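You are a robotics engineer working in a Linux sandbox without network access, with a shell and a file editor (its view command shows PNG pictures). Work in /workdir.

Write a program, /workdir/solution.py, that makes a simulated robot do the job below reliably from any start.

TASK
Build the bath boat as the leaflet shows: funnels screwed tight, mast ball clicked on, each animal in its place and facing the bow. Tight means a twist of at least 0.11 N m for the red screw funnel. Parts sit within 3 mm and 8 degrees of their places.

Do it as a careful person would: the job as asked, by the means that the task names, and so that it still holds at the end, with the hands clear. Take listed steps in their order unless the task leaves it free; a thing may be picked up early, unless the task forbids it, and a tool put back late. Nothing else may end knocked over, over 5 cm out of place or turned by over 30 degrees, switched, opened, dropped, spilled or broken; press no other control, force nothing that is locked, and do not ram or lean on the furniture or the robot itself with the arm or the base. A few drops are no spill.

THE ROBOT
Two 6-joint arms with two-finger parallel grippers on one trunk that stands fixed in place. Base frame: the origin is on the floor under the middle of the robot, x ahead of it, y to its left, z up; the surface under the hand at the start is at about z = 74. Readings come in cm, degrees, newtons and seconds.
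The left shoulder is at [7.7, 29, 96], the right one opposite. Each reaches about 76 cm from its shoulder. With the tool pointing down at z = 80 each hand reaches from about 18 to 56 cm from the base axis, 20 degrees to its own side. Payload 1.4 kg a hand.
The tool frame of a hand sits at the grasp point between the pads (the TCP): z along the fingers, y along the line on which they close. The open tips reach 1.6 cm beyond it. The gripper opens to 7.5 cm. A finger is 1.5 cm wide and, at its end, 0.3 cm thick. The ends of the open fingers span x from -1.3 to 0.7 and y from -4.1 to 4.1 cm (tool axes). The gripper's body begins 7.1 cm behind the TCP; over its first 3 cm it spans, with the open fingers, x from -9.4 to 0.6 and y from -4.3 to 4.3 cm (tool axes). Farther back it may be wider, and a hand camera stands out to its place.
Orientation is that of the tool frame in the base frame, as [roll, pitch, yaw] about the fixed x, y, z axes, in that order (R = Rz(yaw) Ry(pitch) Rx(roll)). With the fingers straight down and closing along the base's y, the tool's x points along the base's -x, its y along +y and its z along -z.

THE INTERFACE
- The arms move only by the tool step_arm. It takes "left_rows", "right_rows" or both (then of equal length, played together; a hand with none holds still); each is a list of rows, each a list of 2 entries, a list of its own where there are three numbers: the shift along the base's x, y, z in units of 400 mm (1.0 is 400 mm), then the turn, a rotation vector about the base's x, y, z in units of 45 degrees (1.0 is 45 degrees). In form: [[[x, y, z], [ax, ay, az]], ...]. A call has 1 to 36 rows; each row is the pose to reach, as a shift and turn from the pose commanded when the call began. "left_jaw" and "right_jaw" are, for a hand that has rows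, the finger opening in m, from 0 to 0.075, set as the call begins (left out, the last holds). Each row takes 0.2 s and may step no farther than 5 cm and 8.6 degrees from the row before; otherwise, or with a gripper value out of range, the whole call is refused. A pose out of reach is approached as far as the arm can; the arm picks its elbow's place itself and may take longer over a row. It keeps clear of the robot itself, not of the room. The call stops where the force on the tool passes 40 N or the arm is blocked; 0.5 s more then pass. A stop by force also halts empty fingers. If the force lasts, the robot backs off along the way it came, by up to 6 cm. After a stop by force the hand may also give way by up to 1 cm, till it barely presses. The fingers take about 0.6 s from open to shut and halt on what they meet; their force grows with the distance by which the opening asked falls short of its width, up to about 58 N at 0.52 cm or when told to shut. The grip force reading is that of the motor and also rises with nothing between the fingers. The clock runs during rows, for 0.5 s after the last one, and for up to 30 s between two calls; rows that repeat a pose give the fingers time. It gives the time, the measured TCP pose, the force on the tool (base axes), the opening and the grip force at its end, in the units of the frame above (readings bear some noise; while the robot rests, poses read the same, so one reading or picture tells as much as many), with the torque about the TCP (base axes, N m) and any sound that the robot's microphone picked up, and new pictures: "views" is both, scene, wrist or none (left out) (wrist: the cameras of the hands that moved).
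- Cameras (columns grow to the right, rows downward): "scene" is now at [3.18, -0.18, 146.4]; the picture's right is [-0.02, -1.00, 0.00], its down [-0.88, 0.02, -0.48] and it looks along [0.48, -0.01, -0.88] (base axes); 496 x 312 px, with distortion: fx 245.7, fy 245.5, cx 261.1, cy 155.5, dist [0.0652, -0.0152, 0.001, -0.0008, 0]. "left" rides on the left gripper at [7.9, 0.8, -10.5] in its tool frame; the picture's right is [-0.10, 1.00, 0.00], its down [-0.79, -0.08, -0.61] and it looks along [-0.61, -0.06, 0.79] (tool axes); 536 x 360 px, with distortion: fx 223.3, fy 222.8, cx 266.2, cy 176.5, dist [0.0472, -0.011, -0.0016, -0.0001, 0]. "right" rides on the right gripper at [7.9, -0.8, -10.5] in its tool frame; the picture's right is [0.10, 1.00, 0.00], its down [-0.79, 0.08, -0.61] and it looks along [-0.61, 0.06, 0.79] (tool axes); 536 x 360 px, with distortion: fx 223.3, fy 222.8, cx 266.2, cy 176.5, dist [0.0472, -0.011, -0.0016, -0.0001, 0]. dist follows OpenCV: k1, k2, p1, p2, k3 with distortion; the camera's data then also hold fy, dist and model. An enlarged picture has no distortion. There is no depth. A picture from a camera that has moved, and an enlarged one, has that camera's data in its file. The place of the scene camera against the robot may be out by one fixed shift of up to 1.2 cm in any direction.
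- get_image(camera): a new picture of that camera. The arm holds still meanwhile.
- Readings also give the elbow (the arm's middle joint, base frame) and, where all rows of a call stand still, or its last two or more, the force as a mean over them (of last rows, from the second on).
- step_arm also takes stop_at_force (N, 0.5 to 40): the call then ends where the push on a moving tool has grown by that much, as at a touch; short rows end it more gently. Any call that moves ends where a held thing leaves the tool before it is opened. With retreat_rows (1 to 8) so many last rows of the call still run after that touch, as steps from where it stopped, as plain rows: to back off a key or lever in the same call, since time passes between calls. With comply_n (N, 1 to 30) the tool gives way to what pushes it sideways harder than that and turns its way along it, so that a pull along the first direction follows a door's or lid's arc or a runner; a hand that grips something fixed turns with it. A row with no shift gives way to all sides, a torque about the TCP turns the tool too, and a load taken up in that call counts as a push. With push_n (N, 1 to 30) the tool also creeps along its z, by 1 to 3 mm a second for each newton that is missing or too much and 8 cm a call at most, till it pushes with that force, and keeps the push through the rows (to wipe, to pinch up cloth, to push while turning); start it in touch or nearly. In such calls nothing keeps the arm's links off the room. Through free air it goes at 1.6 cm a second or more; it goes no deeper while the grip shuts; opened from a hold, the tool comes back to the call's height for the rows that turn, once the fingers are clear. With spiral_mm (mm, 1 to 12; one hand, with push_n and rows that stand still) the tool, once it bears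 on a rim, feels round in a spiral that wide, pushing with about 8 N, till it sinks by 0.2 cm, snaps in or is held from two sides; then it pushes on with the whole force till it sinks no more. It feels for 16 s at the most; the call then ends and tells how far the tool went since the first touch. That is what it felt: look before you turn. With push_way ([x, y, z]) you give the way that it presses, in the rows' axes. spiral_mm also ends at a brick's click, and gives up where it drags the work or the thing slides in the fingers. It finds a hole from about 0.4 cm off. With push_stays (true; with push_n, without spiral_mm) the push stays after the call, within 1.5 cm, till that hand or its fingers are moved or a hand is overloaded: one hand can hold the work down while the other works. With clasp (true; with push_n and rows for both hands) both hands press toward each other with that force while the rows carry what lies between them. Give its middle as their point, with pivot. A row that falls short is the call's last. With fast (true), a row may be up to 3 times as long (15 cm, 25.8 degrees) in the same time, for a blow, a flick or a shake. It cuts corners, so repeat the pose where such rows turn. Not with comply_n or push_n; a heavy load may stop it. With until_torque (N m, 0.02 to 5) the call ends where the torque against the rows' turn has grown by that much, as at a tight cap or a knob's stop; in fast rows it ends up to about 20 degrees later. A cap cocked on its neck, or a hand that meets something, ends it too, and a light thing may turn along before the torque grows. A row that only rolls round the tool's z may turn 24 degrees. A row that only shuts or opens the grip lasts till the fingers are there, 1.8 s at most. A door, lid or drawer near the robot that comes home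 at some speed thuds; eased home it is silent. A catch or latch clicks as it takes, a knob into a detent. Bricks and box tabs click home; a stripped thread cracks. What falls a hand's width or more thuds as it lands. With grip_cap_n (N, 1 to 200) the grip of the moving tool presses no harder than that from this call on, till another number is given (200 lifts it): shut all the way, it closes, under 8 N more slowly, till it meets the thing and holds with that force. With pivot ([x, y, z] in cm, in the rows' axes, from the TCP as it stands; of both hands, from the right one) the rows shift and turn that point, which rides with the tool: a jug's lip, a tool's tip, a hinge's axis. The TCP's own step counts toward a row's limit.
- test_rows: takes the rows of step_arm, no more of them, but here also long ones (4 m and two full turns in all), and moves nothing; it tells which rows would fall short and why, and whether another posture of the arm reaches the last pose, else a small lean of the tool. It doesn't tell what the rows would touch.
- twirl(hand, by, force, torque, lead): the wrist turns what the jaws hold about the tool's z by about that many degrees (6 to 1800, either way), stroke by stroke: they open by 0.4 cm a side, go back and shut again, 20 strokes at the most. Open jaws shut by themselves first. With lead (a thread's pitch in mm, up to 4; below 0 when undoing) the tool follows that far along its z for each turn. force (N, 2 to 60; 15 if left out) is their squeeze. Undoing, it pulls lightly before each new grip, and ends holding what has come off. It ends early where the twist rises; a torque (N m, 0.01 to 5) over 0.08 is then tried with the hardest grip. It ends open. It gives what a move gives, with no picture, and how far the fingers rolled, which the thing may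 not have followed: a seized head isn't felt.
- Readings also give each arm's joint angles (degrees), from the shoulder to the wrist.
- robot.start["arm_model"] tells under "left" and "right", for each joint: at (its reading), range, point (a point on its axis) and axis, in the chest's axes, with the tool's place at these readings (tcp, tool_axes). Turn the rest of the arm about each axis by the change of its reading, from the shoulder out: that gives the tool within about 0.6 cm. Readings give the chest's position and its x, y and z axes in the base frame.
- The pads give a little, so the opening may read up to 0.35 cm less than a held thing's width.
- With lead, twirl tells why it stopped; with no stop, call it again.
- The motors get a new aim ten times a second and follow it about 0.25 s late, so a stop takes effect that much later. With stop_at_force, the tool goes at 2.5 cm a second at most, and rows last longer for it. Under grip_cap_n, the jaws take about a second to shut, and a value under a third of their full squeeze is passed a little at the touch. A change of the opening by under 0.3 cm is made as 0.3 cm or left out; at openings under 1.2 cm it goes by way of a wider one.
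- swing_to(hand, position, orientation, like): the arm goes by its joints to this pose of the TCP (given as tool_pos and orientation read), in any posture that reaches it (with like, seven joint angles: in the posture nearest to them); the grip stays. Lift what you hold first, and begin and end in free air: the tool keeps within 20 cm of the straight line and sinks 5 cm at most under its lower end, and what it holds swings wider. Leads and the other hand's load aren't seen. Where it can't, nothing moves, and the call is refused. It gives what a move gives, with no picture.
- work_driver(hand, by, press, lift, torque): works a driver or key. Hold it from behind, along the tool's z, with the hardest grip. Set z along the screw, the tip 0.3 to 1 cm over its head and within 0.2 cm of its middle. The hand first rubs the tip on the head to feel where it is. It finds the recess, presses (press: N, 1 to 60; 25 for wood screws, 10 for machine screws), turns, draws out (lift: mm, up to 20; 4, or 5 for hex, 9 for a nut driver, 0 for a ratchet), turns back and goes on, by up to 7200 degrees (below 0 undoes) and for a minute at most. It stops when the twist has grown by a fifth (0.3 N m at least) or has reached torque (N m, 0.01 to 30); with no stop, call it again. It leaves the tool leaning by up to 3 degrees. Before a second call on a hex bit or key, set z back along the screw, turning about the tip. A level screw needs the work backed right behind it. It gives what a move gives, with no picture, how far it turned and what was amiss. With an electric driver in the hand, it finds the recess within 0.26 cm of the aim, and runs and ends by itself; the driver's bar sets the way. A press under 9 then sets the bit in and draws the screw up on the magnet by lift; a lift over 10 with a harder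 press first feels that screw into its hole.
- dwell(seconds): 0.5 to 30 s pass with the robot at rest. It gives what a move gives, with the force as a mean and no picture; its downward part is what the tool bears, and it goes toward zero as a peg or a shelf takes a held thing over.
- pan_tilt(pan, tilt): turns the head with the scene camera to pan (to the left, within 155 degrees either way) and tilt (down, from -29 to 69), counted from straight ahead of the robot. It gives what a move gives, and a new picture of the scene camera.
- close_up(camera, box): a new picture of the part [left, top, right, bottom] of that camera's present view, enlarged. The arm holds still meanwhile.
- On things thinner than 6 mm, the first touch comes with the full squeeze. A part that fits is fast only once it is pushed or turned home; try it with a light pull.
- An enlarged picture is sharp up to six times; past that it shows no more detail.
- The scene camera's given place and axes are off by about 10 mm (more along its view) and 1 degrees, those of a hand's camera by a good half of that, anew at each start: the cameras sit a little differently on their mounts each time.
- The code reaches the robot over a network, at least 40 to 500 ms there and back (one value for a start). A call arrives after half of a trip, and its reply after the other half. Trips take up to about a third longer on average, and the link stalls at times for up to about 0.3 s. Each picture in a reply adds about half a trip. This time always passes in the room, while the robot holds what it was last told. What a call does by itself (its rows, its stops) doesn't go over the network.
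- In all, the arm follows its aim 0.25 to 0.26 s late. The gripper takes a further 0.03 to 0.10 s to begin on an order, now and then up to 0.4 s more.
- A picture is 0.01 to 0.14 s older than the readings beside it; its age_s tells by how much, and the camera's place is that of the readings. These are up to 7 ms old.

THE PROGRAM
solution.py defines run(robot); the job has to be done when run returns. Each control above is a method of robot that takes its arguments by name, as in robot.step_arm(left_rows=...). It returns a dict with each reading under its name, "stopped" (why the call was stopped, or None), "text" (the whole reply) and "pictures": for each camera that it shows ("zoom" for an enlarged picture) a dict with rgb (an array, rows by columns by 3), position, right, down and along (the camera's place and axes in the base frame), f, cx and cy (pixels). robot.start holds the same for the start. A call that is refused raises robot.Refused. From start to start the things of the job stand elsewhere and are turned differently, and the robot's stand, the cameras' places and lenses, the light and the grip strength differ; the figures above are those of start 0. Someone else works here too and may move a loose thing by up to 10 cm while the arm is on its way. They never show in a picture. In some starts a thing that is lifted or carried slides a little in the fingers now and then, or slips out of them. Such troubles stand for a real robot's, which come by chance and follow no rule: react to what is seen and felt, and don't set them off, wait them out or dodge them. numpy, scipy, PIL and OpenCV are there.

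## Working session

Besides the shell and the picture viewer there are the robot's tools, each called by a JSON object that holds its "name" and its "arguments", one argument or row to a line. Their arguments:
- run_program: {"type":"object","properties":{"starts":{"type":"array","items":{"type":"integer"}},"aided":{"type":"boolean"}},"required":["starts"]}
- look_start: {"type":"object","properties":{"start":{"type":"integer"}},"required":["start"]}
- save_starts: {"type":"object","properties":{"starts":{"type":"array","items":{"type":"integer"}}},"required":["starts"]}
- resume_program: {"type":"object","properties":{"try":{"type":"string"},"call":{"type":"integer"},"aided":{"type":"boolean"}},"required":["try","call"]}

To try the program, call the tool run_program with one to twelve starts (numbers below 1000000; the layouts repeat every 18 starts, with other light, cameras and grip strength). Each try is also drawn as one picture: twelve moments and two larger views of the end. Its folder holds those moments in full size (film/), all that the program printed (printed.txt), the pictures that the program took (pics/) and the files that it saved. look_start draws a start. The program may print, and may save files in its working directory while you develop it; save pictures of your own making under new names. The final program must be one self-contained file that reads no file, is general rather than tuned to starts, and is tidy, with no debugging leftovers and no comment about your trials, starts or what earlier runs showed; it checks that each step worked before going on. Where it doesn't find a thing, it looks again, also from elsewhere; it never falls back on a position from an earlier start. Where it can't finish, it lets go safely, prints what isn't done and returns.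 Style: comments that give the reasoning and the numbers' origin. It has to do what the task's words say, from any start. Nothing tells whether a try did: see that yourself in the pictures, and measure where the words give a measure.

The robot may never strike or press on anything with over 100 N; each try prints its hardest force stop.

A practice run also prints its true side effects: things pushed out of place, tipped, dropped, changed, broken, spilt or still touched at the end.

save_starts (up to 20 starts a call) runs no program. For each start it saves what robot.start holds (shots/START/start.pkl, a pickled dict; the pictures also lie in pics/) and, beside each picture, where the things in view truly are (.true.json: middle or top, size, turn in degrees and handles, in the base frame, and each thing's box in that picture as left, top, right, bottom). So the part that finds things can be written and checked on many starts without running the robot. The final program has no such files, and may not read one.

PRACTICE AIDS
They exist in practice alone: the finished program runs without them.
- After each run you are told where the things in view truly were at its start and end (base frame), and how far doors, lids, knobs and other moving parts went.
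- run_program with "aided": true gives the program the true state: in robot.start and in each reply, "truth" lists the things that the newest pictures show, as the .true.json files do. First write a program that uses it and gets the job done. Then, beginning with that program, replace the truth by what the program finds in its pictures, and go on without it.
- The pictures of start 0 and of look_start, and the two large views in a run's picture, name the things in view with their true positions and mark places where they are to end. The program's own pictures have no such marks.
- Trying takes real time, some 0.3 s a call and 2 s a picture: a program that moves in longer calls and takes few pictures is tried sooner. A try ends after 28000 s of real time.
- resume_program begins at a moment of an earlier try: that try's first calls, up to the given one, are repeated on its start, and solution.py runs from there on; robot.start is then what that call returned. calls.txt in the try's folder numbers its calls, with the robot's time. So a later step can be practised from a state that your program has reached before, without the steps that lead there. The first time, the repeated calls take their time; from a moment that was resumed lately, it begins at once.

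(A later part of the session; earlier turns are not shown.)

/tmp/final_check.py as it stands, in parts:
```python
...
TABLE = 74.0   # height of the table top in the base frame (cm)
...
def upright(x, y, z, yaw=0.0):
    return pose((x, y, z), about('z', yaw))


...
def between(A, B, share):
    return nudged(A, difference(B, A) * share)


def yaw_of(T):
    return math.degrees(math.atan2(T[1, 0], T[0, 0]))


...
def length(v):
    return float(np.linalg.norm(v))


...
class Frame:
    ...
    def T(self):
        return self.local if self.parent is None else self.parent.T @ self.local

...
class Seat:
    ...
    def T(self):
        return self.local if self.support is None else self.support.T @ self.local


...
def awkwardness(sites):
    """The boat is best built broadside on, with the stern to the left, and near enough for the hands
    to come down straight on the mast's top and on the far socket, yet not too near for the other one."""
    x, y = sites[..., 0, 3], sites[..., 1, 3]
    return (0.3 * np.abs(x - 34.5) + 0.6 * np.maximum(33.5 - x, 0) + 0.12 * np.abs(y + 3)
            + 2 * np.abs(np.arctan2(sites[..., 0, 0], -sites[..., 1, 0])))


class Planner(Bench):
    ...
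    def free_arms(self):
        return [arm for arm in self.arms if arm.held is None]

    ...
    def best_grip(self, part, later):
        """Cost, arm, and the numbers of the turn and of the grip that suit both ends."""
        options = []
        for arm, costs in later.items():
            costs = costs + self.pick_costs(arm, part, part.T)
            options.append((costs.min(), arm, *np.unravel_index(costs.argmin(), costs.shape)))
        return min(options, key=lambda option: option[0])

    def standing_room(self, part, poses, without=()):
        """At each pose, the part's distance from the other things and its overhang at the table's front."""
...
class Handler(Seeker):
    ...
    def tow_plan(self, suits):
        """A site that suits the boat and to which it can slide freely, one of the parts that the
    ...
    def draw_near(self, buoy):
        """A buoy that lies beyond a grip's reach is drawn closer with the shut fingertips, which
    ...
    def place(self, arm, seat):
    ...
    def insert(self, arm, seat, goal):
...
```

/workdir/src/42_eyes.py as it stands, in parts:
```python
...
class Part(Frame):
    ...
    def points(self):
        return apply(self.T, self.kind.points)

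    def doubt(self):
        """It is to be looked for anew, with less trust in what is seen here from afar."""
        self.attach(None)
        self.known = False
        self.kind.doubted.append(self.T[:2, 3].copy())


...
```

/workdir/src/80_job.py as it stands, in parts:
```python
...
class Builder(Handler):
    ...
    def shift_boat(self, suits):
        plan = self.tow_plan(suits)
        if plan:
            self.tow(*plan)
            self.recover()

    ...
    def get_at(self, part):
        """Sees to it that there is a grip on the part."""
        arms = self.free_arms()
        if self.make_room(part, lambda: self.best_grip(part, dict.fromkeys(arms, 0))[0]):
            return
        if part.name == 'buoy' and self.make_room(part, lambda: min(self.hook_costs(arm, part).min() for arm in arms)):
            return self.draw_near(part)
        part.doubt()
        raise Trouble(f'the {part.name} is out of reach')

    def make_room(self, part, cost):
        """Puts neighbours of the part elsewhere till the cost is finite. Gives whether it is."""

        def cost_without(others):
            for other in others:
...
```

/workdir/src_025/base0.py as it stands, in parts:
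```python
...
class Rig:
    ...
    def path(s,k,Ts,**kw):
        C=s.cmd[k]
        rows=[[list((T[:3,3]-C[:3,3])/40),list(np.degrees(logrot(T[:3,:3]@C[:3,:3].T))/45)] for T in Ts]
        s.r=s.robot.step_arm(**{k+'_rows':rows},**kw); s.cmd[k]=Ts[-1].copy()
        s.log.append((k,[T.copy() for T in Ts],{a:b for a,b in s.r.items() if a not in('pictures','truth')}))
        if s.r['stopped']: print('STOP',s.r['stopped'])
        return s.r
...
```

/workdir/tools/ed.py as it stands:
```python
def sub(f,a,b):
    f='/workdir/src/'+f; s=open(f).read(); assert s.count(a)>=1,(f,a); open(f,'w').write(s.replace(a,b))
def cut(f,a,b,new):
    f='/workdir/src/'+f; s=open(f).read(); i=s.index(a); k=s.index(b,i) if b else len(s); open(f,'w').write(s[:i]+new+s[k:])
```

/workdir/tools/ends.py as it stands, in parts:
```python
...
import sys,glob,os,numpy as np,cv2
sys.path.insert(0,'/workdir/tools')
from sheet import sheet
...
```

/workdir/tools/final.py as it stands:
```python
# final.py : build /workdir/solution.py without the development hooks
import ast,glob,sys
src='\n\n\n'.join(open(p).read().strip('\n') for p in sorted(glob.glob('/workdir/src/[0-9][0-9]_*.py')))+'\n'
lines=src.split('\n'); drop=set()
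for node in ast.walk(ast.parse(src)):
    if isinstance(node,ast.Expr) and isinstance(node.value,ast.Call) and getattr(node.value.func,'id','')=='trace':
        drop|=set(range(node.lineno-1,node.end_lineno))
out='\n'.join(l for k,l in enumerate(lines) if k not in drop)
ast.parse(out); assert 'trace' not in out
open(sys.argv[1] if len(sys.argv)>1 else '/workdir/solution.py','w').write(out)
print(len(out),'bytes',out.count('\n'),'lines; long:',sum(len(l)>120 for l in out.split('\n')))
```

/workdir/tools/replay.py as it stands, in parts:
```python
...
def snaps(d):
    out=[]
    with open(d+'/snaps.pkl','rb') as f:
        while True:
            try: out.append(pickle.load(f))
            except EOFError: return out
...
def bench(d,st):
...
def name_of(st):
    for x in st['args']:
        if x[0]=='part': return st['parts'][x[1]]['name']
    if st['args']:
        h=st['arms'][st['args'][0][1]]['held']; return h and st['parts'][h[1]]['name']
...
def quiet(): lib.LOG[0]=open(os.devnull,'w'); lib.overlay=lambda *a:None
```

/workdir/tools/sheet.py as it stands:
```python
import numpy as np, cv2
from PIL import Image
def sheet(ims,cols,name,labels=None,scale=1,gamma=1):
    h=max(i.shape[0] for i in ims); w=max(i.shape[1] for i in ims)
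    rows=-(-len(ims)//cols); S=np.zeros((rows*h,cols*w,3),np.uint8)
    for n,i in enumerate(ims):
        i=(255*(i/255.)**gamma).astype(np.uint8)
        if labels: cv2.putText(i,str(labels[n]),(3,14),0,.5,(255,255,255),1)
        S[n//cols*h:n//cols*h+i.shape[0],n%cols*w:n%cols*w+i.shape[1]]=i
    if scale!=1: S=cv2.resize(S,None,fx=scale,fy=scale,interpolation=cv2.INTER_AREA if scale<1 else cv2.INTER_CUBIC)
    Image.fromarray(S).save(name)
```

View /workdir/runs/046_start272/film.png

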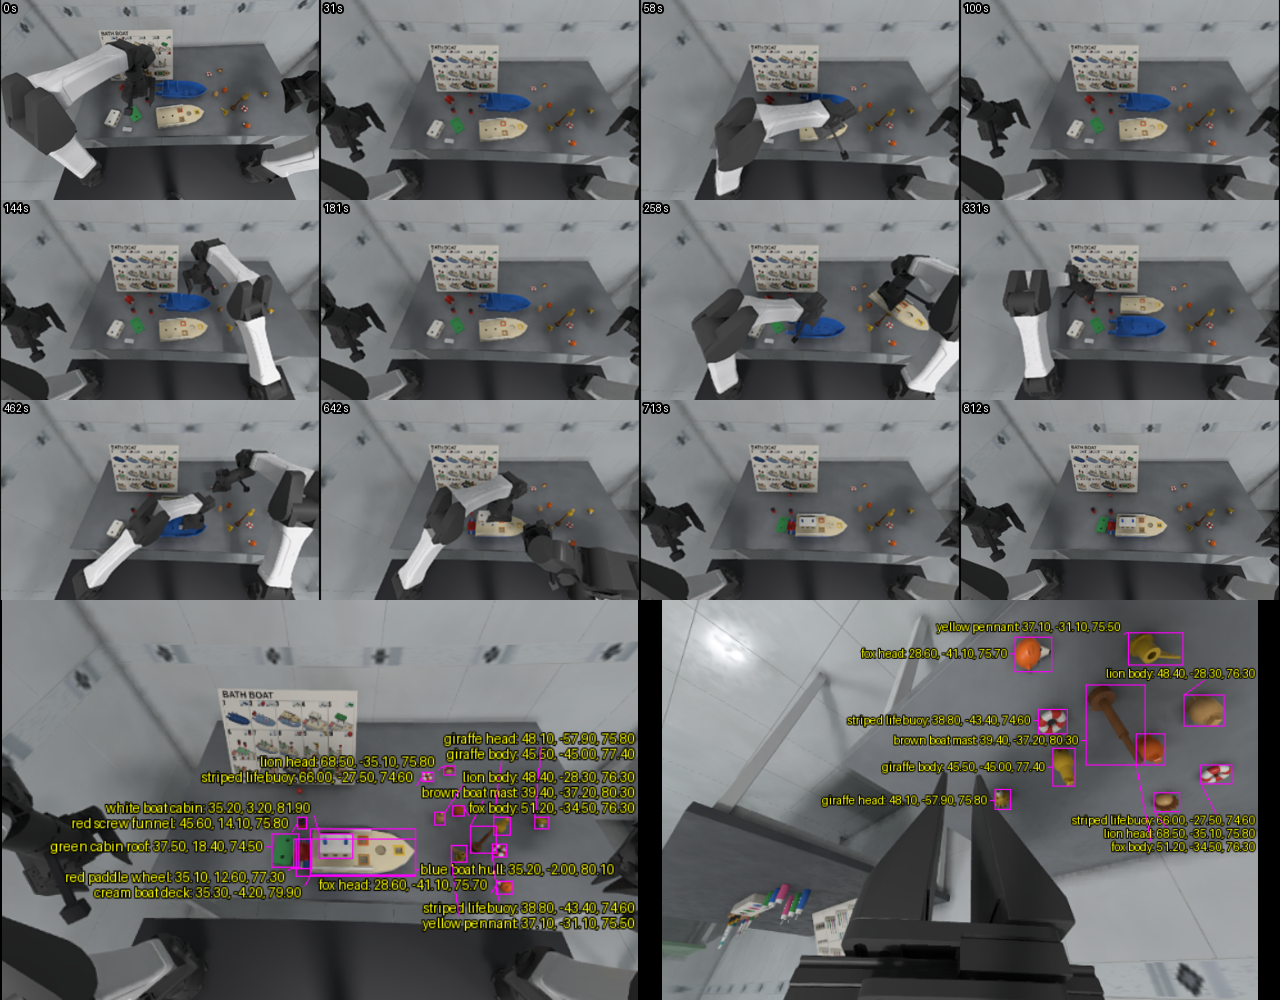

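```bash
cd /workdir && cat src/60_planner.py
```

```text
# --------------------------------------------------------------------------
# Choosing the arm and the grip
# --------------------------------------------------------------------------

SPARE = 0.7     # room (cm) beside each finger on the way to a part
RELEASE = 0.45  # and when it is let go
SWEEP = 180     # degrees of one screwing stroke
ROCKING = 15    # degrees of lean from which any part rights itself (the mast tips at 24), a squat head from twice that
DRAW = 4.0      # cm by which a buoy that lies too far is drawn closer
# For that the fingertips' lower edge bears on the inner slope of its near side or, less surely,
# on that side's crest. So the hand reaches 2 cm farther than with a grip.
HOOKS, HOOK_COSTS = map(np.array, zip(*[
    (hand_pose((x, 0, z), 0, tilt) @ pose((-0.5, 0, -1.6)), cost)
    for x, z, cost in ((-0.8, 1.0, 0), (-1.05, 1.2, 3), (-1.3, 1.2, 6)) for tilt in range(46, 62, 2)]))


class Seat:
    """Where a part goes: a pose on its support (None: the table). entry: the height over that
    pose at which it first meets what it goes into or over. point: where it does, in its own
    axes. fall: how far it has still to go when it is let go, if the fingers can't follow it."""

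    def __init__(self, support, local, entry=0.0, point=(0, 0, 0), fall=0.0):
        self.support, self.local, self.entry, self.fall = support, local, entry, fall
        self.point = np.array(point, float)

    @property
    def T(self):
        return self.local if self.support is None else self.support.T @ self.local


def levelled(T):
    return upright(T[0, 3], T[1, 3], TABLE, yaw_of(T))


def settled(T):
    """How a part comes to rest that is let go on the table in this pose."""
    return levelled(T) if lean_of(T) < 2.5 * ROCKING else T


def drop_bad_grips(kind):
    """Keeps the grips in which the open hand doesn't touch the part itself, nor the table if
    the part always stands. A hand that is only a little too low is raised."""
    lowest = (hand_middles(kind.grips, kind.widths)[..., 2] - HAND[:, 3]).min(1)
    for poses in (kind.approaches, kind.grips):
        poses[:, 2, 3] += np.where(lowest > -0.2, np.clip(0.08 - lowest, 0, None), 0)
    middles = hand_middles(kind.approaches, kind.widths + 2 * RELEASE)
    good = (clearance(middles, HAND[:, 3], part_columns(Part('', kind))) > 0) & ((lowest > -0.2) | bool(kind.rests))
    for name in ('approaches', 'grips', 'widths', 'costs'):
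        setattr(kind, name, getattr(kind, name)[good])


def posture_costs(arm, poses, openings, columns, rise, least=0.2):
    """What speaks against each hand pose (inf: it can't be taken). The hand must also get
    to rise (cm) above it, and keep the least distance from everything."""
    q, above = arm.postures(poses), poses.copy()
    above[..., 2, 3] += rise
    above = arm.postures(above)
    margin, slant = np.minimum(arm.linkage.margin(q), arm.linkage.margin(above)), slant_of(poses)
    costs, good = np.full(margin.shape, np.inf), (margin > 5 * least) & (slant < 68 - 10 * least)
    if good.any():
        middles, radii = arm_spheres(arm, q[good], np.broadcast_to(openings, good.shape)[good])
        room, height = clearance(middles, radii, columns, 1.5), over_table(middles, radii)
        sight = np.linspace(arm.camera.local[:3, 3], (0, 0, 0), 10)[1:-2] @ poses[good, :3, :3].transpose(0, 2, 1)
        view = clearance((sight + poses[good, None, :3, 3]).astype(np.float32), np.zeros(7, np.float32), columns, 0.8)
        # A slanting hand is imprecise, as are a wrist bent far to the side and a nearly straight
        # elbow: under 20 degrees, strokes miss by half a centimetre. At a seat that counts double.
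        stretch = np.interp(np.degrees(above[good, 2]), (0, 16, 24, 35), (8.5, 6.4, 1.4, 0)) * (2 if rise else 1)
        costs[good] = (np.where((room < least) | (height < least - 0.4), np.inf, 2.5 * (1.5 - room) ** 2)
                       + 20 * np.maximum(0, 0.07 - height) + np.maximum(0, 1 - margin[good] / 8) + 3 * (0.8 - view)
                       + (slant[good] / 42) ** 2 + stretch + q[good, 4] ** 2 + 0.1 * q[good, 5] ** 2
                       + sum(5 * np.exp(-10 * ((q[good] - bad) ** 2).sum(1)) for bad in arm.shunned))
    return costs


def hooks(buoy, drawn):
    """The hand's poses, by the buoy's turns, once it has drawn the buoy that far."""
    return buoy.T @ buoy.kind.turns[:, None] @ pose((-drawn, 0, 0)) @ HOOKS


def awkwardness(sites):
    """The boat is best built broadside on, with the stern to the left, and near enough for the hands
    to come down straight on the mast's top and on the far socket, yet not too near for the other one."""
    x, y = sites[..., 0, 3], sites[..., 1, 3]
    return (0.3 * np.abs(x - 34.5) + 0.6 * np.maximum(33.5 - x, 0) + 0.12 * np.abs(y + 3)
            + 2 * np.abs(np.arctan2(sites[..., 0, 0], -sites[..., 1, 0])))


class Planner(Bench):
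    def __init__(self, robot):
        super().__init__(robot)
        for kind in self.kinds.values():
            drop_bad_grips(kind)

    def free_arms(self):
        return [arm for arm in self.arms if arm.held is None]

    def holder(self, part):
        return next((arm for arm in self.arms if arm.held is part), None)

    def obstacles(self, arm, part):
        """The other arm counts only while it holds something else; otherwise it can make way."""
        return self.columns(arm, [part], self.other(arm).held not in (None, part))

    def pick_costs(self, arm, part, T):
        """A table of costs: the turns that leave the part as it is, by its grips."""
        kind = part.kind
        return kind.costs + posture_costs(arm, T @ kind.turns[:, None] @ kind.approaches,
                                          np.minimum(kind.widths + 2 * SPARE, 7.5), self.obstacles(arm, part), 0)

    def place_costs(self, arm, part, seat, anew=False):
        """The same for letting go. A part that is held has just the one grip, unless it is taken anew."""
        kind = part.kind
        grips, widths, least = kind.grips, kind.widths, 0.2
        if part is arm.held and not anew:   # the grip is never quite as planned
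            grips, widths, least = inverse(part.local)[None], arm.opening + 0.2, 0.0
        costs = posture_costs(arm, raised(seat.T, seat.fall) @ kind.turns[:, None] @ grips,
                              np.minimum(widths + 2 * RELEASE, 7.5), self.obstacles(arm, part),
                              seat.entry + 1 - seat.fall, least)
        if seat.support is None:
            return costs
        if part.name == 'funnel':   # from there the hand has to turn clockwise
            costs = np.mean([np.roll(costs, k, 0) for k in range(SWEEP // ROUND + 1)], 0)
        # A slanting hand sees the seat edge on, and its wrist gives way when it has to press.
        harmless, scale = (10, 4) if part.name == 'ball' else (20, 8)
        return costs + (np.maximum(slant_of(grips) - harmless, 0) / scale) ** 2

    def hook_costs(self, arm, buoy):
        """The same for drawing a buoy closer."""
        return HOOK_COSTS + sum(posture_costs(arm, hooks(buoy, drawn), 0, self.obstacles(arm, buoy), 0)
                                for drawn in (0, DRAW))

    def later_costs(self, part, seat, arms):
        """For each arm, what its grips are going to cost at the seat, if there is one."""
        return {arm: self.place_costs(arm, part, seat, anew=True).min(0) if seat else 0 for arm in arms}

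    def best_grip(self, part, later):
        """Cost, arm, and the numbers of the turn and of the grip that suit both ends."""
        options = []
        for arm, costs in later.items():
            costs = costs + self.pick_costs(arm, part, part.T)
            options.append((costs.min(), arm, *np.unravel_index(costs.argmin(), costs.shape)))
        return min(options, key=lambda option: option[0])

    def standing_room(self, part, poses, without=()):
        """At each pose, the part's distance from the other things and its overhang at the table's front."""
        points = part.kind.points[apply(poses[0], part.kind.points)[:, 2] < TABLE + 6]
        points = (points @ poses[:, :3, :3].transpose(0, 2, 1) + poses[:, None, :3, 3]).astype(np.float32)
        riders = [other for other in self.parts if part in other.lineage()]
        columns = self.columns(self.arms[0], riders + list(without), other_arm=False)
        return (clearance(points, np.zeros(points.shape[1], np.float32), columns, 5),
                self.front - points[:, :, 0].min(1))

    def free_places(self, part, xs, ys, yaws, without=(), rest=np.eye(4)):
        """Poses on the table where the part could be put, and its distances from the others."""
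        poses = np.array([upright(x, y, TABLE, yaw) for x in xs for y in ys for yaw in yaws]) @ rest
        room, overhang = self.standing_room(part, poses, without)
        good = (room > 1) & (overhang <= part.kind.radius / 6)
        return poses[good], room[good]

    def stopover(self, part, seat, first=None):
        """Where to put a part down and take it anew if no one grip suits both ends, and the cost.
        first: for each arm that may do the first leg, what its grips cost where the part is now."""
        kind, holder = part.kind, self.holder(part)
        arms = self.free_arms() + ([holder] if holder else [])
        first = first or ({holder: 0} if holder else {arm: self.pick_costs(arm, part, part.T).min(0) for arm in arms})

        def search(poses, room, last):
            best = (np.inf, None)
            for tried, k in enumerate(np.argsort(self.random.uniform(0, 2, len(poses)) - room)[:600]):
                stop = Seat(None, poses[k])
                cost = min((costs + self.place_costs(arm, part, stop)).min() for arm, costs in first.items())
                cost += 0.1 * (5 - room[k]) ** 2
                if cost < best[0]:
                    T = settled(stop.T)
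                    cost += min((costs + self.pick_costs(arm, part, T)).min() for arm, costs in last.items())
                    best = min(best, (cost, stop), key=lambda option: option[0])
                if tried > 60 and best[0] < 4 + tried / 30:
                    break
            return best

        xs, ys = np.arange(self.front, 57, 2.5), np.arange(-42, 43, 3.0)
        last = self.later_costs(part, seat, arms)
        best = search(*self.free_places(part, xs, ys, [0] if kind.symmetry == ROUND else range(0, kind.symmetry, 15)),
                      last)
        up = -inverse(part.local)[:3, 2] if holder else part.T[2, :3]   # where a hand comes from, in the part's axes
        if kind.rests and up[2] < 0.7 and best[0] > 8:
            # A hand can hardly tilt far enough to stand it up. Let go short of that, it rocks on to its base.
            for lean in [ROCKING] + [2 * ROCKING] * part.name.endswith('head'):
                short = lying(kind.shape, rotation(math.radians(lean) * unit(np.cross(up, (0, 0, 1)))))
                best = min(best, search(*self.free_places(part, xs[::2], ys[::2], ALL_YAWS, rest=short), last),
                           key=lambda option: option[0])
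                if best[0] < 14:
                    break
            if best[1] is None:   # it is first laid down in a handier way
                places = [self.free_places(part, xs[::2], ys[::2], range(0, 360, 30), rest=rest)
                          for rest in kind.rests if lean_of(rest) < 105]
                best = search(*map(np.concatenate, zip(*places)),
                              {arm: np.where(slant_of(kind.grips) < 55 + ROCKING, 3, np.inf) for arm in arms})
        return best

    def viewpoint(self, arm, target, elevations, groups, columns, taken=np.zeros(3)):
        """A posture in which the hand's camera looks down at the target by that many degrees and
        sees most of each group of points. taken: another camera's line of sight, to be crossed."""
        bearing, elevation, distance, aside, ahead = self.random.uniform(
            (0, elevations[0], 20, -40, 0), (360, elevations[1], 38, 40, 30), (3000, 5)).T
        sights = (turns(2, np.radians(bearing)) @ turns(1, np.radians(elevation)))[:, :, 0]
        poses = np.array([hand_pose(*row) for row in zip(target - distance[:, None] * sights, bearing + aside,
                                                         90 - elevation - ahead)]) @ pose(-arm.camera.local[:3, 3])
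        cameras, q = poses @ arm.camera.local, arm.postures(poses)
        # Only the top third of the picture is free of the hand's own fingers.
        u, v = (arm.eye.lens.pixels(np.einsum('nij,ni->nj', cameras[:, :3, :3], sights)) / arm.eye.lens.size).T
        usable = np.flatnonzero((np.abs(u - 0.5) < 0.33) & (np.abs(v - 0.22) < 0.1) & (arm.linkage.margin(q) > 5)
                                & (q[:, 2] < math.radians(125)))
        if len(usable):
            middles, radii = arm_spheres(arm, q[usable], arm.opening)
            usable = usable[(clearance(middles, radii, columns, 4) > 3.5) & (over_table(middles, radii) > 6)][:70]
        things = [thing for thing in self.scenery() if arm.hand not in thing.lineage() and thing is not arm.forearm]
        points = np.vstack(groups)
        weights = [1 / (4 + np.sum((group - target) ** 2, 1)) for group in groups]
        weights = block_diag(*[weight / weight.sum() for weight in weights])
        costs = {k: distance[k] / 25 + (sights[k] @ taken) ** 2 + 0.1 * q[k, 4] ** 2
                 - 4 * np.sqrt(weights @ visible(arm.eye.lens, cameras[k], points, things)).sum() for k in usable}
        for k in sorted(costs, key=costs.get)[:8]:
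            if route(arm, q[k], self.columns(arm, other_arm=self.other(arm).held is not None))[0] > 1.5:
                return costs[k], q[k]
        return np.inf, None

    def building_sites(self):
        """Poses for the hull where the deck lay at first, or close by; the best one first."""
        x, y = self.first_seen[0][:2, 3]
        poses, room = self.free_places(self.hull, x + np.arange(-6, 12), y + np.arange(-12, 13, 1.5),
                                       (-102, -96, -90, -84, -78), [self.deck] * (not self.hull.done))
        return poses[np.argsort(awkwardness(poses) + 0.35 * np.maximum(3.5 - room, 0) ** 2)]

    def seat(self, part):
        hull, deck = self.hull, self.deck
        placed = {other.name: other for other in self.parts if other.done}
        second = part.name in placed
        animal, _, piece = part.name.partition(' ')
        if piece == 'body':
            return Seat(deck, upright(*SOCKETS[animal], DECK_TOP - SOCKET_DEPTH), SOCKET_DEPTH)
        if piece == 'head':
            body = placed[animal + ' body']
            return Seat(body, pose((0, 0, body.kind.height - PEG)), PEG)
        if part.name == 'mast':
            return Seat(deck, pose((MAST_X, 0, DECK_TOP - SOCKET_DEPTH)), SOCKET_DEPTH)
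        if part.name in ('buoy', 'pennant', 'ball'):
            z = {'buoy': 1.6 + 1.2 * second, 'pennant': 8.5, 'ball': 11.55}[part.name]
            return Seat(placed['mast'], pose((0, 0, z)), 12.7 - z)
        if part.name == 'ballast':
            return Seat(hull, pose((1.5, 0, 0.45)), 0.8, fall=0.25)
        if part.name == 'wheel':   # its paddles enter between the bearings before the axle does
            return Seat(hull, pose((-16.8, 0, 1.06)), 3.45, AXLE, 0.8)
        x, z = {'deck': (0, 4.5), 'cabin': (-7.5, 4.5 + DECK_TOP), 'roof': (-7.5, 8.5 + DECK_TOP),
                'funnel': (POSTS[not second], 9.5 + DECK_TOP)}[part.name]
        return Seat(hull, pose((x, 0, z)), 12.3 - z, (-7.5 if part is deck else 0, 0, 0))
```

```bash
cd /workdir && python tools/ends.py 046 >/dev/null; cp pics/a.png pics/a046.png; cp pics/b.png pics/b046.png; cat tools/replay.py | head -60; cat tools/t81.py; grep -n "def doubt" -B1 -A8 src/[0-9]*.py | head -40; grep -n "doubted" src/[0-9]*.py; ls runs | grep "_start\(2\|20\|38\|56\|74\|92\|236\|254\)$" | tail -4
```

```text
# offline replay of one vision step from snaps.pkl:  B,args,kw=bench(run,snap)
import os; os.environ['OFFLINE']='1'
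from lib import *
import lib
from picmap import picmap
QUIET=[False]
class Fake:
    def __init__(s,d,start,n): s.m=picmap(d); s.start=start; s.n=n; s.t=0
    def pic(s,key):
        s.n+=1; f=s.m[s.n]; data=json.load(open(f+'.json')); data['rgb']=cv2.imread(f+'.png')[...,::-1]; return {'pictures':{key:data}}
    def get_image(s,camera): return s.pic(camera)
    def close_up(s,camera,box): return s.pic('zoom')
def snaps(d):
    out=[]
    with open(d+'/snaps.pkl','rb') as f:
        while True:
            try: out.append(pickle.load(f))
            except EOFError: return out
CACHE={}
def bench(d,st):
    if d not in CACHE:
        ck=pickle.load(open(sorted(glob.glob(d+'/ck*.pkl'))[0],'rb')); r=Fake(d,ck['start'],0); B=Builder(r); B.head=Eye(r,'scene',Frame(ck['headT']),ck['head']); B.all=list(B.parts); CACHE[d]=B
    B=CACHE[d]; B.robot.n=st['n']; lib.ROBOT[0]=B.robot; st=pickle.loads(pickle.dumps(st))
    B.parts=[]
    for s in st['parts']: B.parts.append(next(p for p in B.all if p.name==s['name'] and p not in B.parts))
    fr=lambda f:None if f is None else B.parts[f[1]] if f[0]=='part' else B.arms[f[1]].hand
    B.__dict__.update(st['B']); B.head.frame.local=st['headT']; B.observer=None if st.get('observer') is None else B.arms[st['observer']]
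    for a,s in zip(B.arms,st['arms']): a.camera.local=s.pop('camera'); a.held=fr(s.pop('held')); a.__dict__.update(s); a.update_frames()
    for p,s in zip(B.parts,st['parts']): p.parent=fr(s.pop('parent')); p.support=fr(s.pop('support',None)); p.__dict__.update(s)
    args=[B.arms[x[1]] if x[0]=='arm' else B.parts[x[1]] if x[0]=='part' else Seat(None if x[1] is None else B.parts[x[1]],*x[2:]) if x[0]=='seat' else x[1] for x in st['args']]
    return B,args,st['kw']
def name_of(st):
    for x in st['args']:
        if x[0]=='part': return st['parts'][x[1]]['name']
    if st['args']:
        h=st['arms'][st['args'][0][1]]['held']; return h and st['parts'][h[1]]['name']
src=open('/workdir/src/dev.py').read()
exec(src[src.index('ROBOT=[None]'):src.index('def check(b)')],vars(lib)); lib.LOG[0]=sys.stdout
os.makedirs('/workdir/off',exist_ok=True); os.chdir('/workdir/off')
def quiet(): lib.LOG[0]=open(os.devnull,'w'); lib.overlay=lambda *a:None
from replay import *
quiet()
d='/workdir/runs/043_start239'
S={st['n']:st for st in snaps(d) if st['what']=='measure'}
for n in (1249,1269):
    for guard in (0,1):
        B,args,kw=bench(d,S[n]); arm=args[0]
        B.robot.n=n-4; arm.load_picture=Picture(B.robot.pic('zoom')['pictures']['zoom'],arm.eye.frame,arm.eye.balance) if guard else None
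        B.robot.n=n; print(n,guard,[np.round(x,2) for x in B.measure(*args)])
B,args,kw=bench(d,S[1249]); arm=args[0]
F=Fake('/workdir/runs/044_start248',None,0); prev=None
for c in (1099,1104,1109,1114,1119,1124,1129,1134):
    F.n=c; pic=Picture(F.pic('zoom')['pictures']['zoom'],arm.eye.frame,arm.eye.balance)
    if prev: print(c,round(likeness(prev,pic,arm.held,B.scenery()),2))
    prev=pic
src/40_vision.py-310-
src/40_vision.py:311:    def doubt(self, frame):
src/40_vision.py-312-        n = 6 * self.free.index(frame)
src/40_vision.py-313-        return np.linalg.inv(self.information)[n:n + 6, n:n + 6]
src/40_vision.py-314-
src/40_vision.py-315-    def support(self, thing):
src/40_vision.py-316-        """The share of the thing's clear edges that were found in place, and their number."""
src/40_vision.py-317-        good = count = 0.0
src/40_vision.py-318-        for outline in self.outlines:
src/40_vision.py-319-            if outline.thing is thing:
--
src/42_eyes.py-43-
src/42_eyes.py:44:    def doubt(self):
src/42_eyes.py-45-        """It is to be looked for anew, with less trust in what is seen here from afar."""
src/42_eyes.py-46-        self.attach(None)
src/42_eyes.py-47-        self.known = False
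src/42_eyes.py-48-        self.kind.doubted.append(self.T[:2, 3].copy())
src/42_eyes.py-49-
src/42_eyes.py-50-
src/42_eyes.py-51-def on_table(shift, turn):
src/42_eyes.py-52-    """The doubt of something that stands flat on the table."""
src/35_parts.py:75:        self.doubted = []   # places where one seemed to be but couldn't be taken
src/42_eyes.py:48:        self.kind.doubted.append(self.T[:2, 3].copy())
src/42_eyes.py:253:                merit -= 0.25 * sum(length(part.T[:2, 3] - place) < 3 for place in kind.doubted)
src/65_watch.py:122:        again = sum(length(part.T[:2, 3] - place) < 1.5 for place in part.kind.doubted)
038_start92
041_start2
043_start236
044_start254
```

```bash
cd /workdir && python - <<'EOF'
import sys; sys.path.insert(0,'/workdir/tools')
from ed import *
sub('src/42_eyes.py','''        self.kind.doubted.append(self.T[:2, 3].copy())
''','''        self.kind.doubted.append(self.T[:2, 3].copy())

    def times_doubted(self):
        """How often it has been looked for anew and found at this same place."""
        return sum(length(self.T[:2, 3] - place) < 1.5 for place in self.kind.doubted)
''')
sub('src/65_watch.py','''        again = sum(length(part.T[:2, 3] - place) < 1.5 for place in part.kind.doubted)
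        if merit < (0.6 if part is self.deck and not part.done else 0.35) * 0.8 ** min(again, 2):
''','''        if merit < (0.6 if part is self.deck and not part.done else 0.35) * 0.8 ** min(part.times_doubted(), 2):
''')
sub('src/80_job.py','''        arms = self.free_arms()
        if self.make_room(part, lambda: self.best_grip(part, dict.fromkeys(arms, 0))[0]):
            return
''','''        arms = self.free_arms()

        def cost():
            return self.best_grip(part, dict.fromkeys(arms, 0))[0]

        if self.make_room(part, cost):
            return
''')
sub('src/80_job.py','''            return self.draw_near(part)
        part.doubt()
''','''            return self.draw_near(part)
        # It may have fallen right beside the boat. If a second look has borne that out, the boat gives way.
        if self.hull.done and part.parent is None and part.points()[:, 2].min() < TABLE + 1 and part.times_doubted():
            self.shift_boat(lambda: cost() < 10)
            if cost() < np.inf:
                return
        part.doubt()
''')
EOF
git diff --stat 2>/dev/null | tail -1; diff -r src backup/src_046; grep -n "def points" -A4 src/[0-9]*.py; grep -n "def attach" -A6 src/[0-9]*.py
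tools/go.sh '{}'
cat > tools/t82.py <<'EOF'
from replay import *
import time
quiet()
d='/workdir/runs/043_start236'
S=[st for st in snaps(d) if st['what']=='refind' and name_of(st)=='roof']
for hull,roof in [((34.5,-4.2,-89),(36.7,18.4,-8)),((34.5,-4.2,-89),(37.3,18.2,-2)),((34.5,-4.2,-89),(43.4,-2,-89)),((35.5,-10,-92),(36.7,12.4,4))]:
    B,args,kw=bench(d,S[0]); r=args[1]
    for a in B.arms: a.shunned=[]
    B.hull.local=upright(hull[0],hull[1],TABLE,hull[2]); r.local=upright(roof[0],roof[1],TABLE,roof[2])
    cost=lambda:B.best_grip(r,dict.fromkeys(B.free_arms(),0))[0]
    t=time.time(); c=cost(); plan=B.tow_plan(lambda:cost()<10)
    print('before',c,'low',r.points()[:,2].min(),'plan',plan and (plan[0][:2,3].round(1),round(yaw_of(plan[0])),plan[1].name,B.best_grip(plan[1],plan[2])[0]),'%.1fs'%(time.time()-t))
    if plan:
        s=B.hull.local; B.hull.local=plan[0]; print('  after',cost(),'awk',awkwardness(plan[0]),'room',B.standing_room(B.hull,plan[0][None])[0])
        for share in (0.5,0.7): B.hull.local=between(s,plan[0],share); print('  part way',share,cost())
EOF
cd tools && timeout 200 python t82.py
```

```text
src/42_eyes.py:41:    def points(self):
src/42_eyes.py-42-        return apply(self.T, self.kind.points)
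src/42_eyes.py-43-
src/42_eyes.py-44-    def doubt(self):
src/42_eyes.py-45-        """It is to be looked for anew, with less trust in what is seen here from afar."""
src/42_eyes.py:38:    def attach(self, parent):
src/42_eyes.py-39-        self.local, self.parent = self.T if parent is None else inverse(parent.T) @ self.T, parent
src/42_eyes.py-40-
src/42_eyes.py-41-    def points(self):
src/42_eyes.py-42-        return apply(self.T, self.kind.points)
src/42_eyes.py-43-
src/42_eyes.py-44-    def doubt(self):
before inf low 74.0 plan (array([34.2, -5.4]), -90, 'deck', np.float64(0.1312435256153321)) 0.2s
  after 3.9463944990728006 awk 0.38383129142095346 room [2.81]
  part way 0.5 inf
  part way 0.7 7.0625524595262235
before inf low 74.0 plan (array([34.2, -5.4]), -90, 'deck', np.float64(0.1312435256153321)) 0.1s
  after 4.140537158382495 awk 0.38383129142095346 room [2.82]
  part way 0.5 6.347112772567531
  part way 0.7 5.066987882725079
before inf low 74.0 plan (array([32.2, -3.9]), -90, 'deck', np.float64(0.12796570206645355)) 0.2s
  after 5.2806604036718685 awk 1.5912984080768762 room [3.06]
  part way 0.5 inf
  part way 0.7 8.330564485859732
before inf low 74.0 plan (array([ 34.2, -11.4]), -90, 'deck', np.float64(0.12243883147884028)) 0.1s
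  after 2.6876598336458035 awk 1.1038312914209536 room [3.]
  part way 0.5 inf
  part way 0.7 6.02139901663726
Traceback (most recent call last):
  File "<stdin>", line 3, in <module>
  File "/workdir/tools/ed.py", line 2, in sub
    f='/workdir/src/'+f; s=open(f).read(); assert s.count(a)>=1,(f,a); open(f,'w').write(s.replace(a,b))
                           ~~~~^^^
FileNotFoundError: [Errno 2] No such file or directory: '/workdir/src/src/42_eyes.py'
```

View /workdir/pics/a046.png

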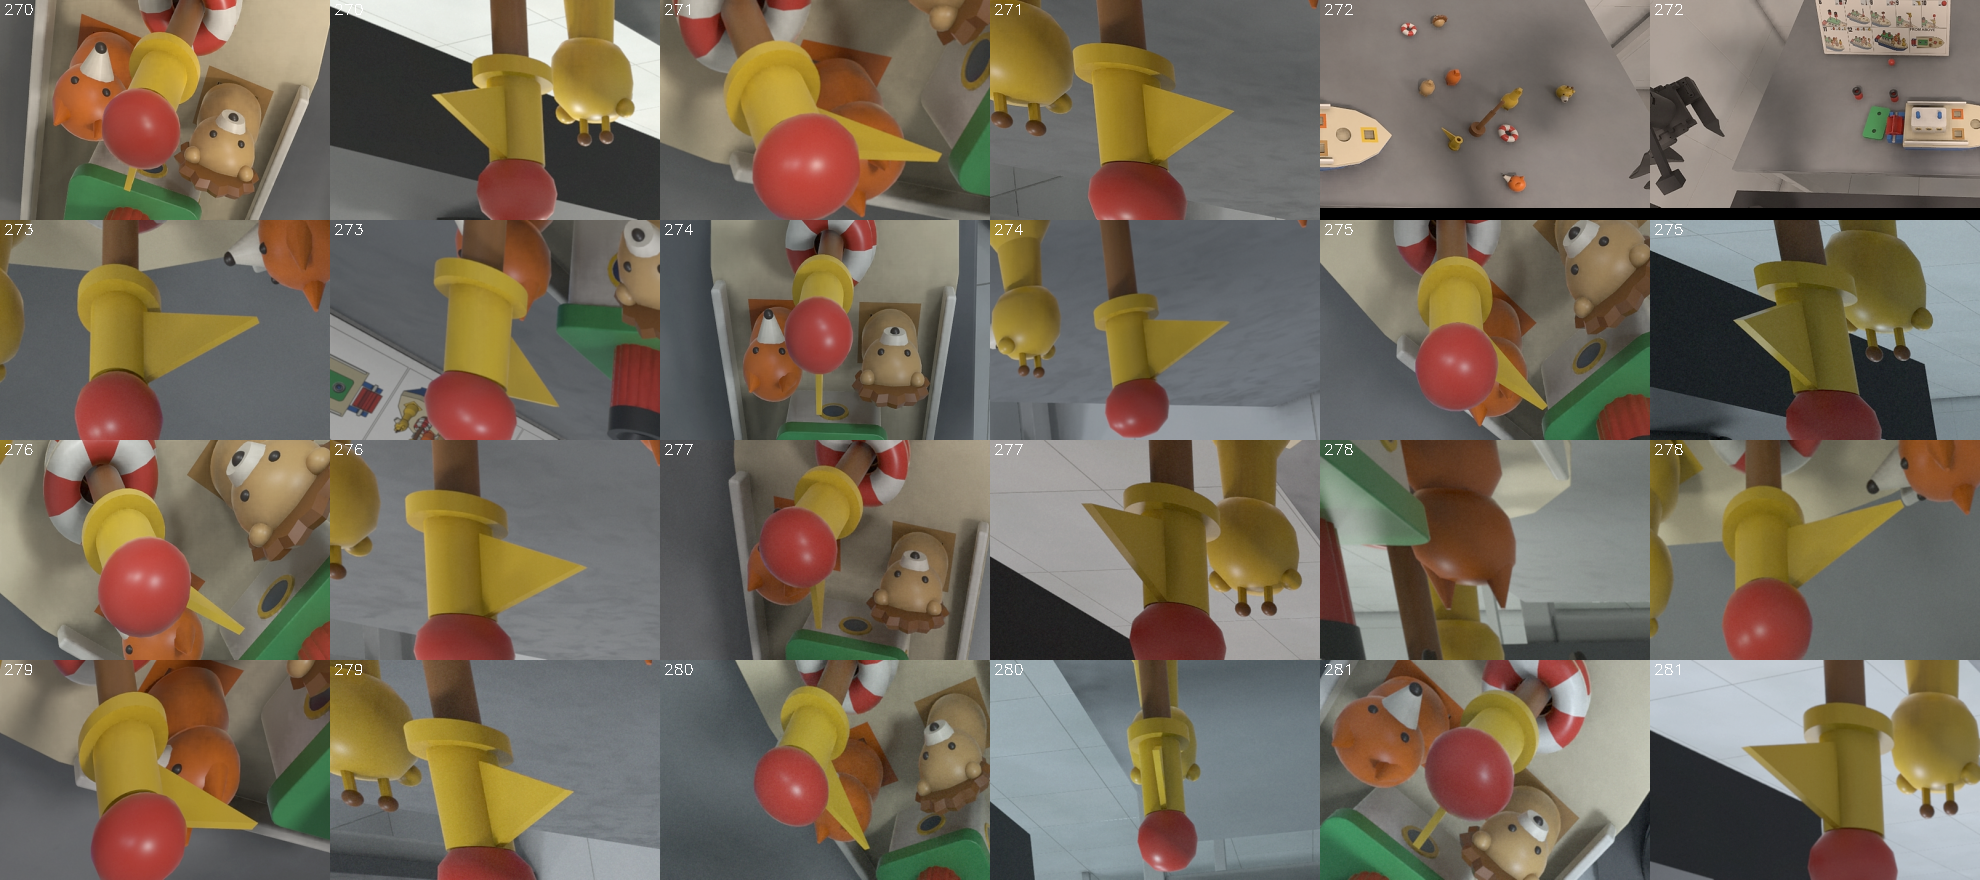

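```bash
cd /workdir && python - <<'EOF'
import sys; sys.path.insert(0,'/workdir/tools')
from ed import *
sub('42_eyes.py','''        self.kind.doubted.append(self.T[:2, 3].copy())
''','''        self.kind.doubted.append(self.T[:2, 3].copy())

    def times_doubted(self):
        """How often it has been looked for anew and found at this same place."""
        return sum(length(self.T[:2, 3] - place) < 1.5 for place in self.kind.doubted)
''')
sub('65_watch.py','''        again = sum(length(part.T[:2, 3] - place) < 1.5 for place in part.kind.doubted)
        if merit < (0.6 if part is self.deck and not part.done else 0.35) * 0.8 ** min(again, 2):
''','''        if merit < (0.6 if part is self.deck and not part.done else 0.35) * 0.8 ** min(part.times_doubted(), 2):
''')
sub('80_job.py','''        arms = self.free_arms()
        if self.make_room(part, lambda: self.best_grip(part, dict.fromkeys(arms, 0))[0]):
            return
''','''        arms = self.free_arms()

        def cost():
            return self.best_grip(part, dict.fromkeys(arms, 0))[0]

        def gap():
            return min(np.linalg.norm(other.points()[:, None] - part.points(), axis=2).min()
                       for other in self.parts if other.done)

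        if self.make_room(part, cost):
            return
''')
sub('80_job.py','''            return self.draw_near(part)
        part.doubt()
''','''            return self.draw_near(part)
        # If a second look has borne out that it lies right beside the boat, the boat gives way:
        # by 3 cm for the finger, and by 1.5 more since a towed boat lags behind the hand's command.
        on_the_table = part.parent is None and part.points()[:, 2].min() < TABLE + 1
        if self.hull.done and on_the_table and part.times_doubted() and gap() < 4.5:
            self.shift_boat(lambda: gap() > 4.5 and cost() < 10)
            if cost() < np.inf:
                return
        part.doubt()
''')
EOF
diff -r src backup/src_046; tools/go.sh '{}'
cat > tools/t82.py <<'EOF'
from replay import *
import time
quiet()
d='/workdir/runs/043_start236'
for what,cases in [('roof',[((34.5,-4.2,-89),(36.7,18.4,-8)),((34.5,-4.2,-89),(37.3,18.2,-2)),((34.5,-4.2,-89),(43.4,-2,-89)),((35.5,-10,-92),(36.7,12.4,4)),((34.5,-4.2,-89),(90,0,0))]),
                   ('lion head',[((34.5,-4.2,-89),(41.5,-4,20)),((34.5,-4.2,-89),(27.5,-4,20))]),('ballast',[((34.5,-4.2,-89),(41.3,-4,90))])]:
  S=[st for st in snaps(d) if st['what']=='refind' and name_of(st)==what]
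  for hull,roof in cases:
    B,args,kw=bench(d,S[0]); r=args[1]
    for a in B.arms: a.shunned=[]
    B.hull.local=upright(hull[0],hull[1],TABLE,hull[2]); r.local=upright(roof[0],roof[1],TABLE,roof[2]); r.kind.doubted=[]
    log=[]
    def tow(site,handle,later):
        s=B.hull.local; n=length((site-s)[:3,3]); B.hull.local=between(s,site,max(0,1-1.0/n)); log.append((site[:2,3].round(1),round(yaw_of(site)),handle.name))
    B.tow=tow; B.recover=lambda:None; t=time.time()
    for k in range(3):
        try: B.get_at(r); log.append('ok %.1f'%B.best_grip(r,dict.fromkeys(B.free_arms(),0))[0]); break
        except Trouble as e: log.append('trouble'); r.known=True
    print(what,roof,log,'%.1fs'%(time.time()-t))
EOF
cd tools && timeout 200 python t82.py
```

```text
diff -r src/42_eyes.py backup/src_046/42_eyes.py
50,53d49
<     def times_doubted(self):
<         """How often it has been looked for anew and found at this same place."""
<         return sum(length(self.T[:2, 3] - place) < 1.5 for place in self.kind.doubted)
< 
diff -r src/65_watch.py backup/src_046/65_watch.py
122c122,123
<         if merit < (0.6 if part is self.deck and not part.done else 0.35) * 0.8 ** min(part.times_doubted(), 2):
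---
>         again = sum(length(part.T[:2, 3] - place) < 1.5 for place in part.kind.doubted)
>         if merit < (0.6 if part is self.deck and not part.done else 0.35) * 0.8 ** min(again, 2):
diff -r src/80_job.py backup/src_046/80_job.py
144,152c144
< 
<         def cost():
<             return self.best_grip(part, dict.fromkeys(arms, 0))[0]
< 
<         def gap():
<             return min(np.linalg.norm(other.points()[:, None] - part.points(), axis=2).min()
<                        for other in self.parts if other.done)
< 
<         if self.make_room(part, cost):
---
>         if self.make_room(part, lambda: self.best_grip(part, dict.fromkeys(arms, 0))[0]):
156,162d147
<         # If a second look has borne out that it lies right beside the boat, the boat gives way:
<         # by 3 cm for the finger, and by 1.5 more since a towed boat lags behind the hand's command.
<         on_the_table = part.parent is None and part.points()[:, 2].min() < TABLE + 1
<         if self.hull.done and on_the_table and part.times_doubted() and gap() < 4.5:
<             self.shift_boat(lambda: gap() > 4.5 and cost() < 10)
<             if cost() < np.inf:
<                 return
roof (36.7, 18.4, -8) ['trouble', (array([35.2, -8.4]), -90, 'deck'), 'ok 0.0'] 0.2s
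roof (37.3, 18.2, -2) ['trouble', (array([35.2, -8.4]), -90, 'deck'), 'ok 0.0'] 0.2s
roof (43.4, -2, -89) ['trouble', 'trouble', 'trouble'] 0.5s
roof (36.7, 12.4, 4) ['trouble', (array([ 34.2, -14.4]), -96, 'deck'), 'ok 0.0'] 0.2s
roof (90, 0, 0) ['trouble', 'trouble', 'trouble'] 0.0s
lion head (41.5, -4, 20) ['trouble', 'trouble', 'trouble'] 1.1s
lion head (27.5, -4, 20) ['trouble', (array([39.2, -2.4]), -90, 'deck'), 'ok 7.0'] 1.0s
ballast (41.3, -4, 90) ['trouble', (array([ 32.2, -14.4]), -78, 'hull'), 'ok 0.5'] 0.3s
```

```bash
cd /workdir && python - <<'EOF'
import sys; sys.path.insert(0,'/workdir/tools')
from ed import *
sub('80_job.py','''        # If a second look has borne out that it lies right beside the boat, the boat gives way:
        # by 3 cm for the finger, and by 1.5 more since a towed boat lags behind the hand's command.
''','''        # If a second look has borne out that it lies right beside the boat, the boat gives way: by 3 cm
        # for the finger and, if there is room, by 1.5 more, since a towed boat lags behind the command.
''')
sub('80_job.py','''            self.shift_boat(lambda: gap() > 4.5 and cost() < 10)
            if cost() < np.inf:
                return
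''','''            for least in (4.5, 3):
                self.shift_boat(lambda: gap() > least and cost() < 10)
                if cost() < np.inf:
                    return
''')
EOF
tools/go.sh '{}'; (cd tools && timeout 200 python t82.py); python tools/final.py && python tools/lint.py solution.py && diff solution.py backup/solution_046.py; cp solution.py backup/solution_047.py; rm -rf backup/src_047; cp -r src backup/src_047; md5sum solution.py; python -c "
import importlib.util
s=importlib.util.spec_from_file_location('s','/workdir/solution.py'); m=importlib.util.module_from_spec(s); s.loader.exec_module(m); print(m.run)"
```

```text
roof (36.7, 18.4, -8) ['trouble', (array([35.2, -8.4]), -90, 'deck'), 'ok 0.0'] 0.2s
roof (37.3, 18.2, -2) ['trouble', (array([35.2, -8.4]), -90, 'deck'), 'ok 0.0'] 0.2s
roof (43.4, -2, -89) ['trouble', (array([32.2, -3.9]), -90, 'deck'), 'trouble', (array([32.2, -3.9]), -90, 'deck'), 'trouble'] 0.8s
roof (36.7, 12.4, 4) ['trouble', (array([ 34.2, -14.4]), -96, 'deck'), 'ok 0.0'] 0.2s
roof (90, 0, 0) ['trouble', 'trouble', 'trouble'] 0.0s
lion head (41.5, -4, 20) ['trouble', (array([33.2,  3.6]), -102, 'roof'), 'ok 1.2'] 1.1s
lion head (27.5, -4, 20) ['trouble', (array([39.2, -2.4]), -90, 'deck'), 'ok 7.0'] 0.9s
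ballast (41.3, -4, 90) ['trouble', (array([ 32.2, -14.4]), -78, 'hull'), 'ok 0.5'] 0.4s
170504 bytes 3266 lines; long: 0
attrs never read []
consts []
1112,1115d1111
<     def times_doubted(self):
<         """How often it has been looked for anew and found at this same place."""
<         return sum(length(self.T[:2, 3] - place) < 1.5 for place in self.kind.doubted)
< 
2291c2287,2288
<         if merit < (0.6 if part is self.deck and not part.done else 0.35) * 0.8 ** min(part.times_doubted(), 2):
---
>         again = sum(length(part.T[:2, 3] - place) < 1.5 for place in part.kind.doubted)
>         if merit < (0.6 if part is self.deck and not part.done else 0.35) * 0.8 ** min(again, 2):
3137,3145c3134
< 
<         def cost():
<             return self.best_grip(part, dict.fromkeys(arms, 0))[0]
< 
<         def gap():
<             return min(np.linalg.norm(other.points()[:, None] - part.points(), axis=2).min()
<                        for other in self.parts if other.done)
< 
<         if self.make_room(part, cost):
---
>         if self.make_room(part, lambda: self.best_grip(part, dict.fromkeys(arms, 0))[0]):
3149,3156d3137
<         # If a second look has borne out that it lies right beside the boat, the boat gives way: by 3 cm
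<         # for the finger and, if there is room, by 1.5 more, since a towed boat lags behind the command.
<         on_the_table = part.parent is None and part.points()[:, 2].min() < TABLE + 1
<         if self.hull.done and on_the_table and part.times_doubted() and gap() < 4.5:
<             for least in (4.5, 3):
<                 self.shift_boat(lambda: gap() > least and cost() < 10)
<                 if cost() < np.inf:
<                     return
2db42bc499d2ffae375f14ba2f077bd1  solution.py
<function run at 0x7fb3e75902c0>
```

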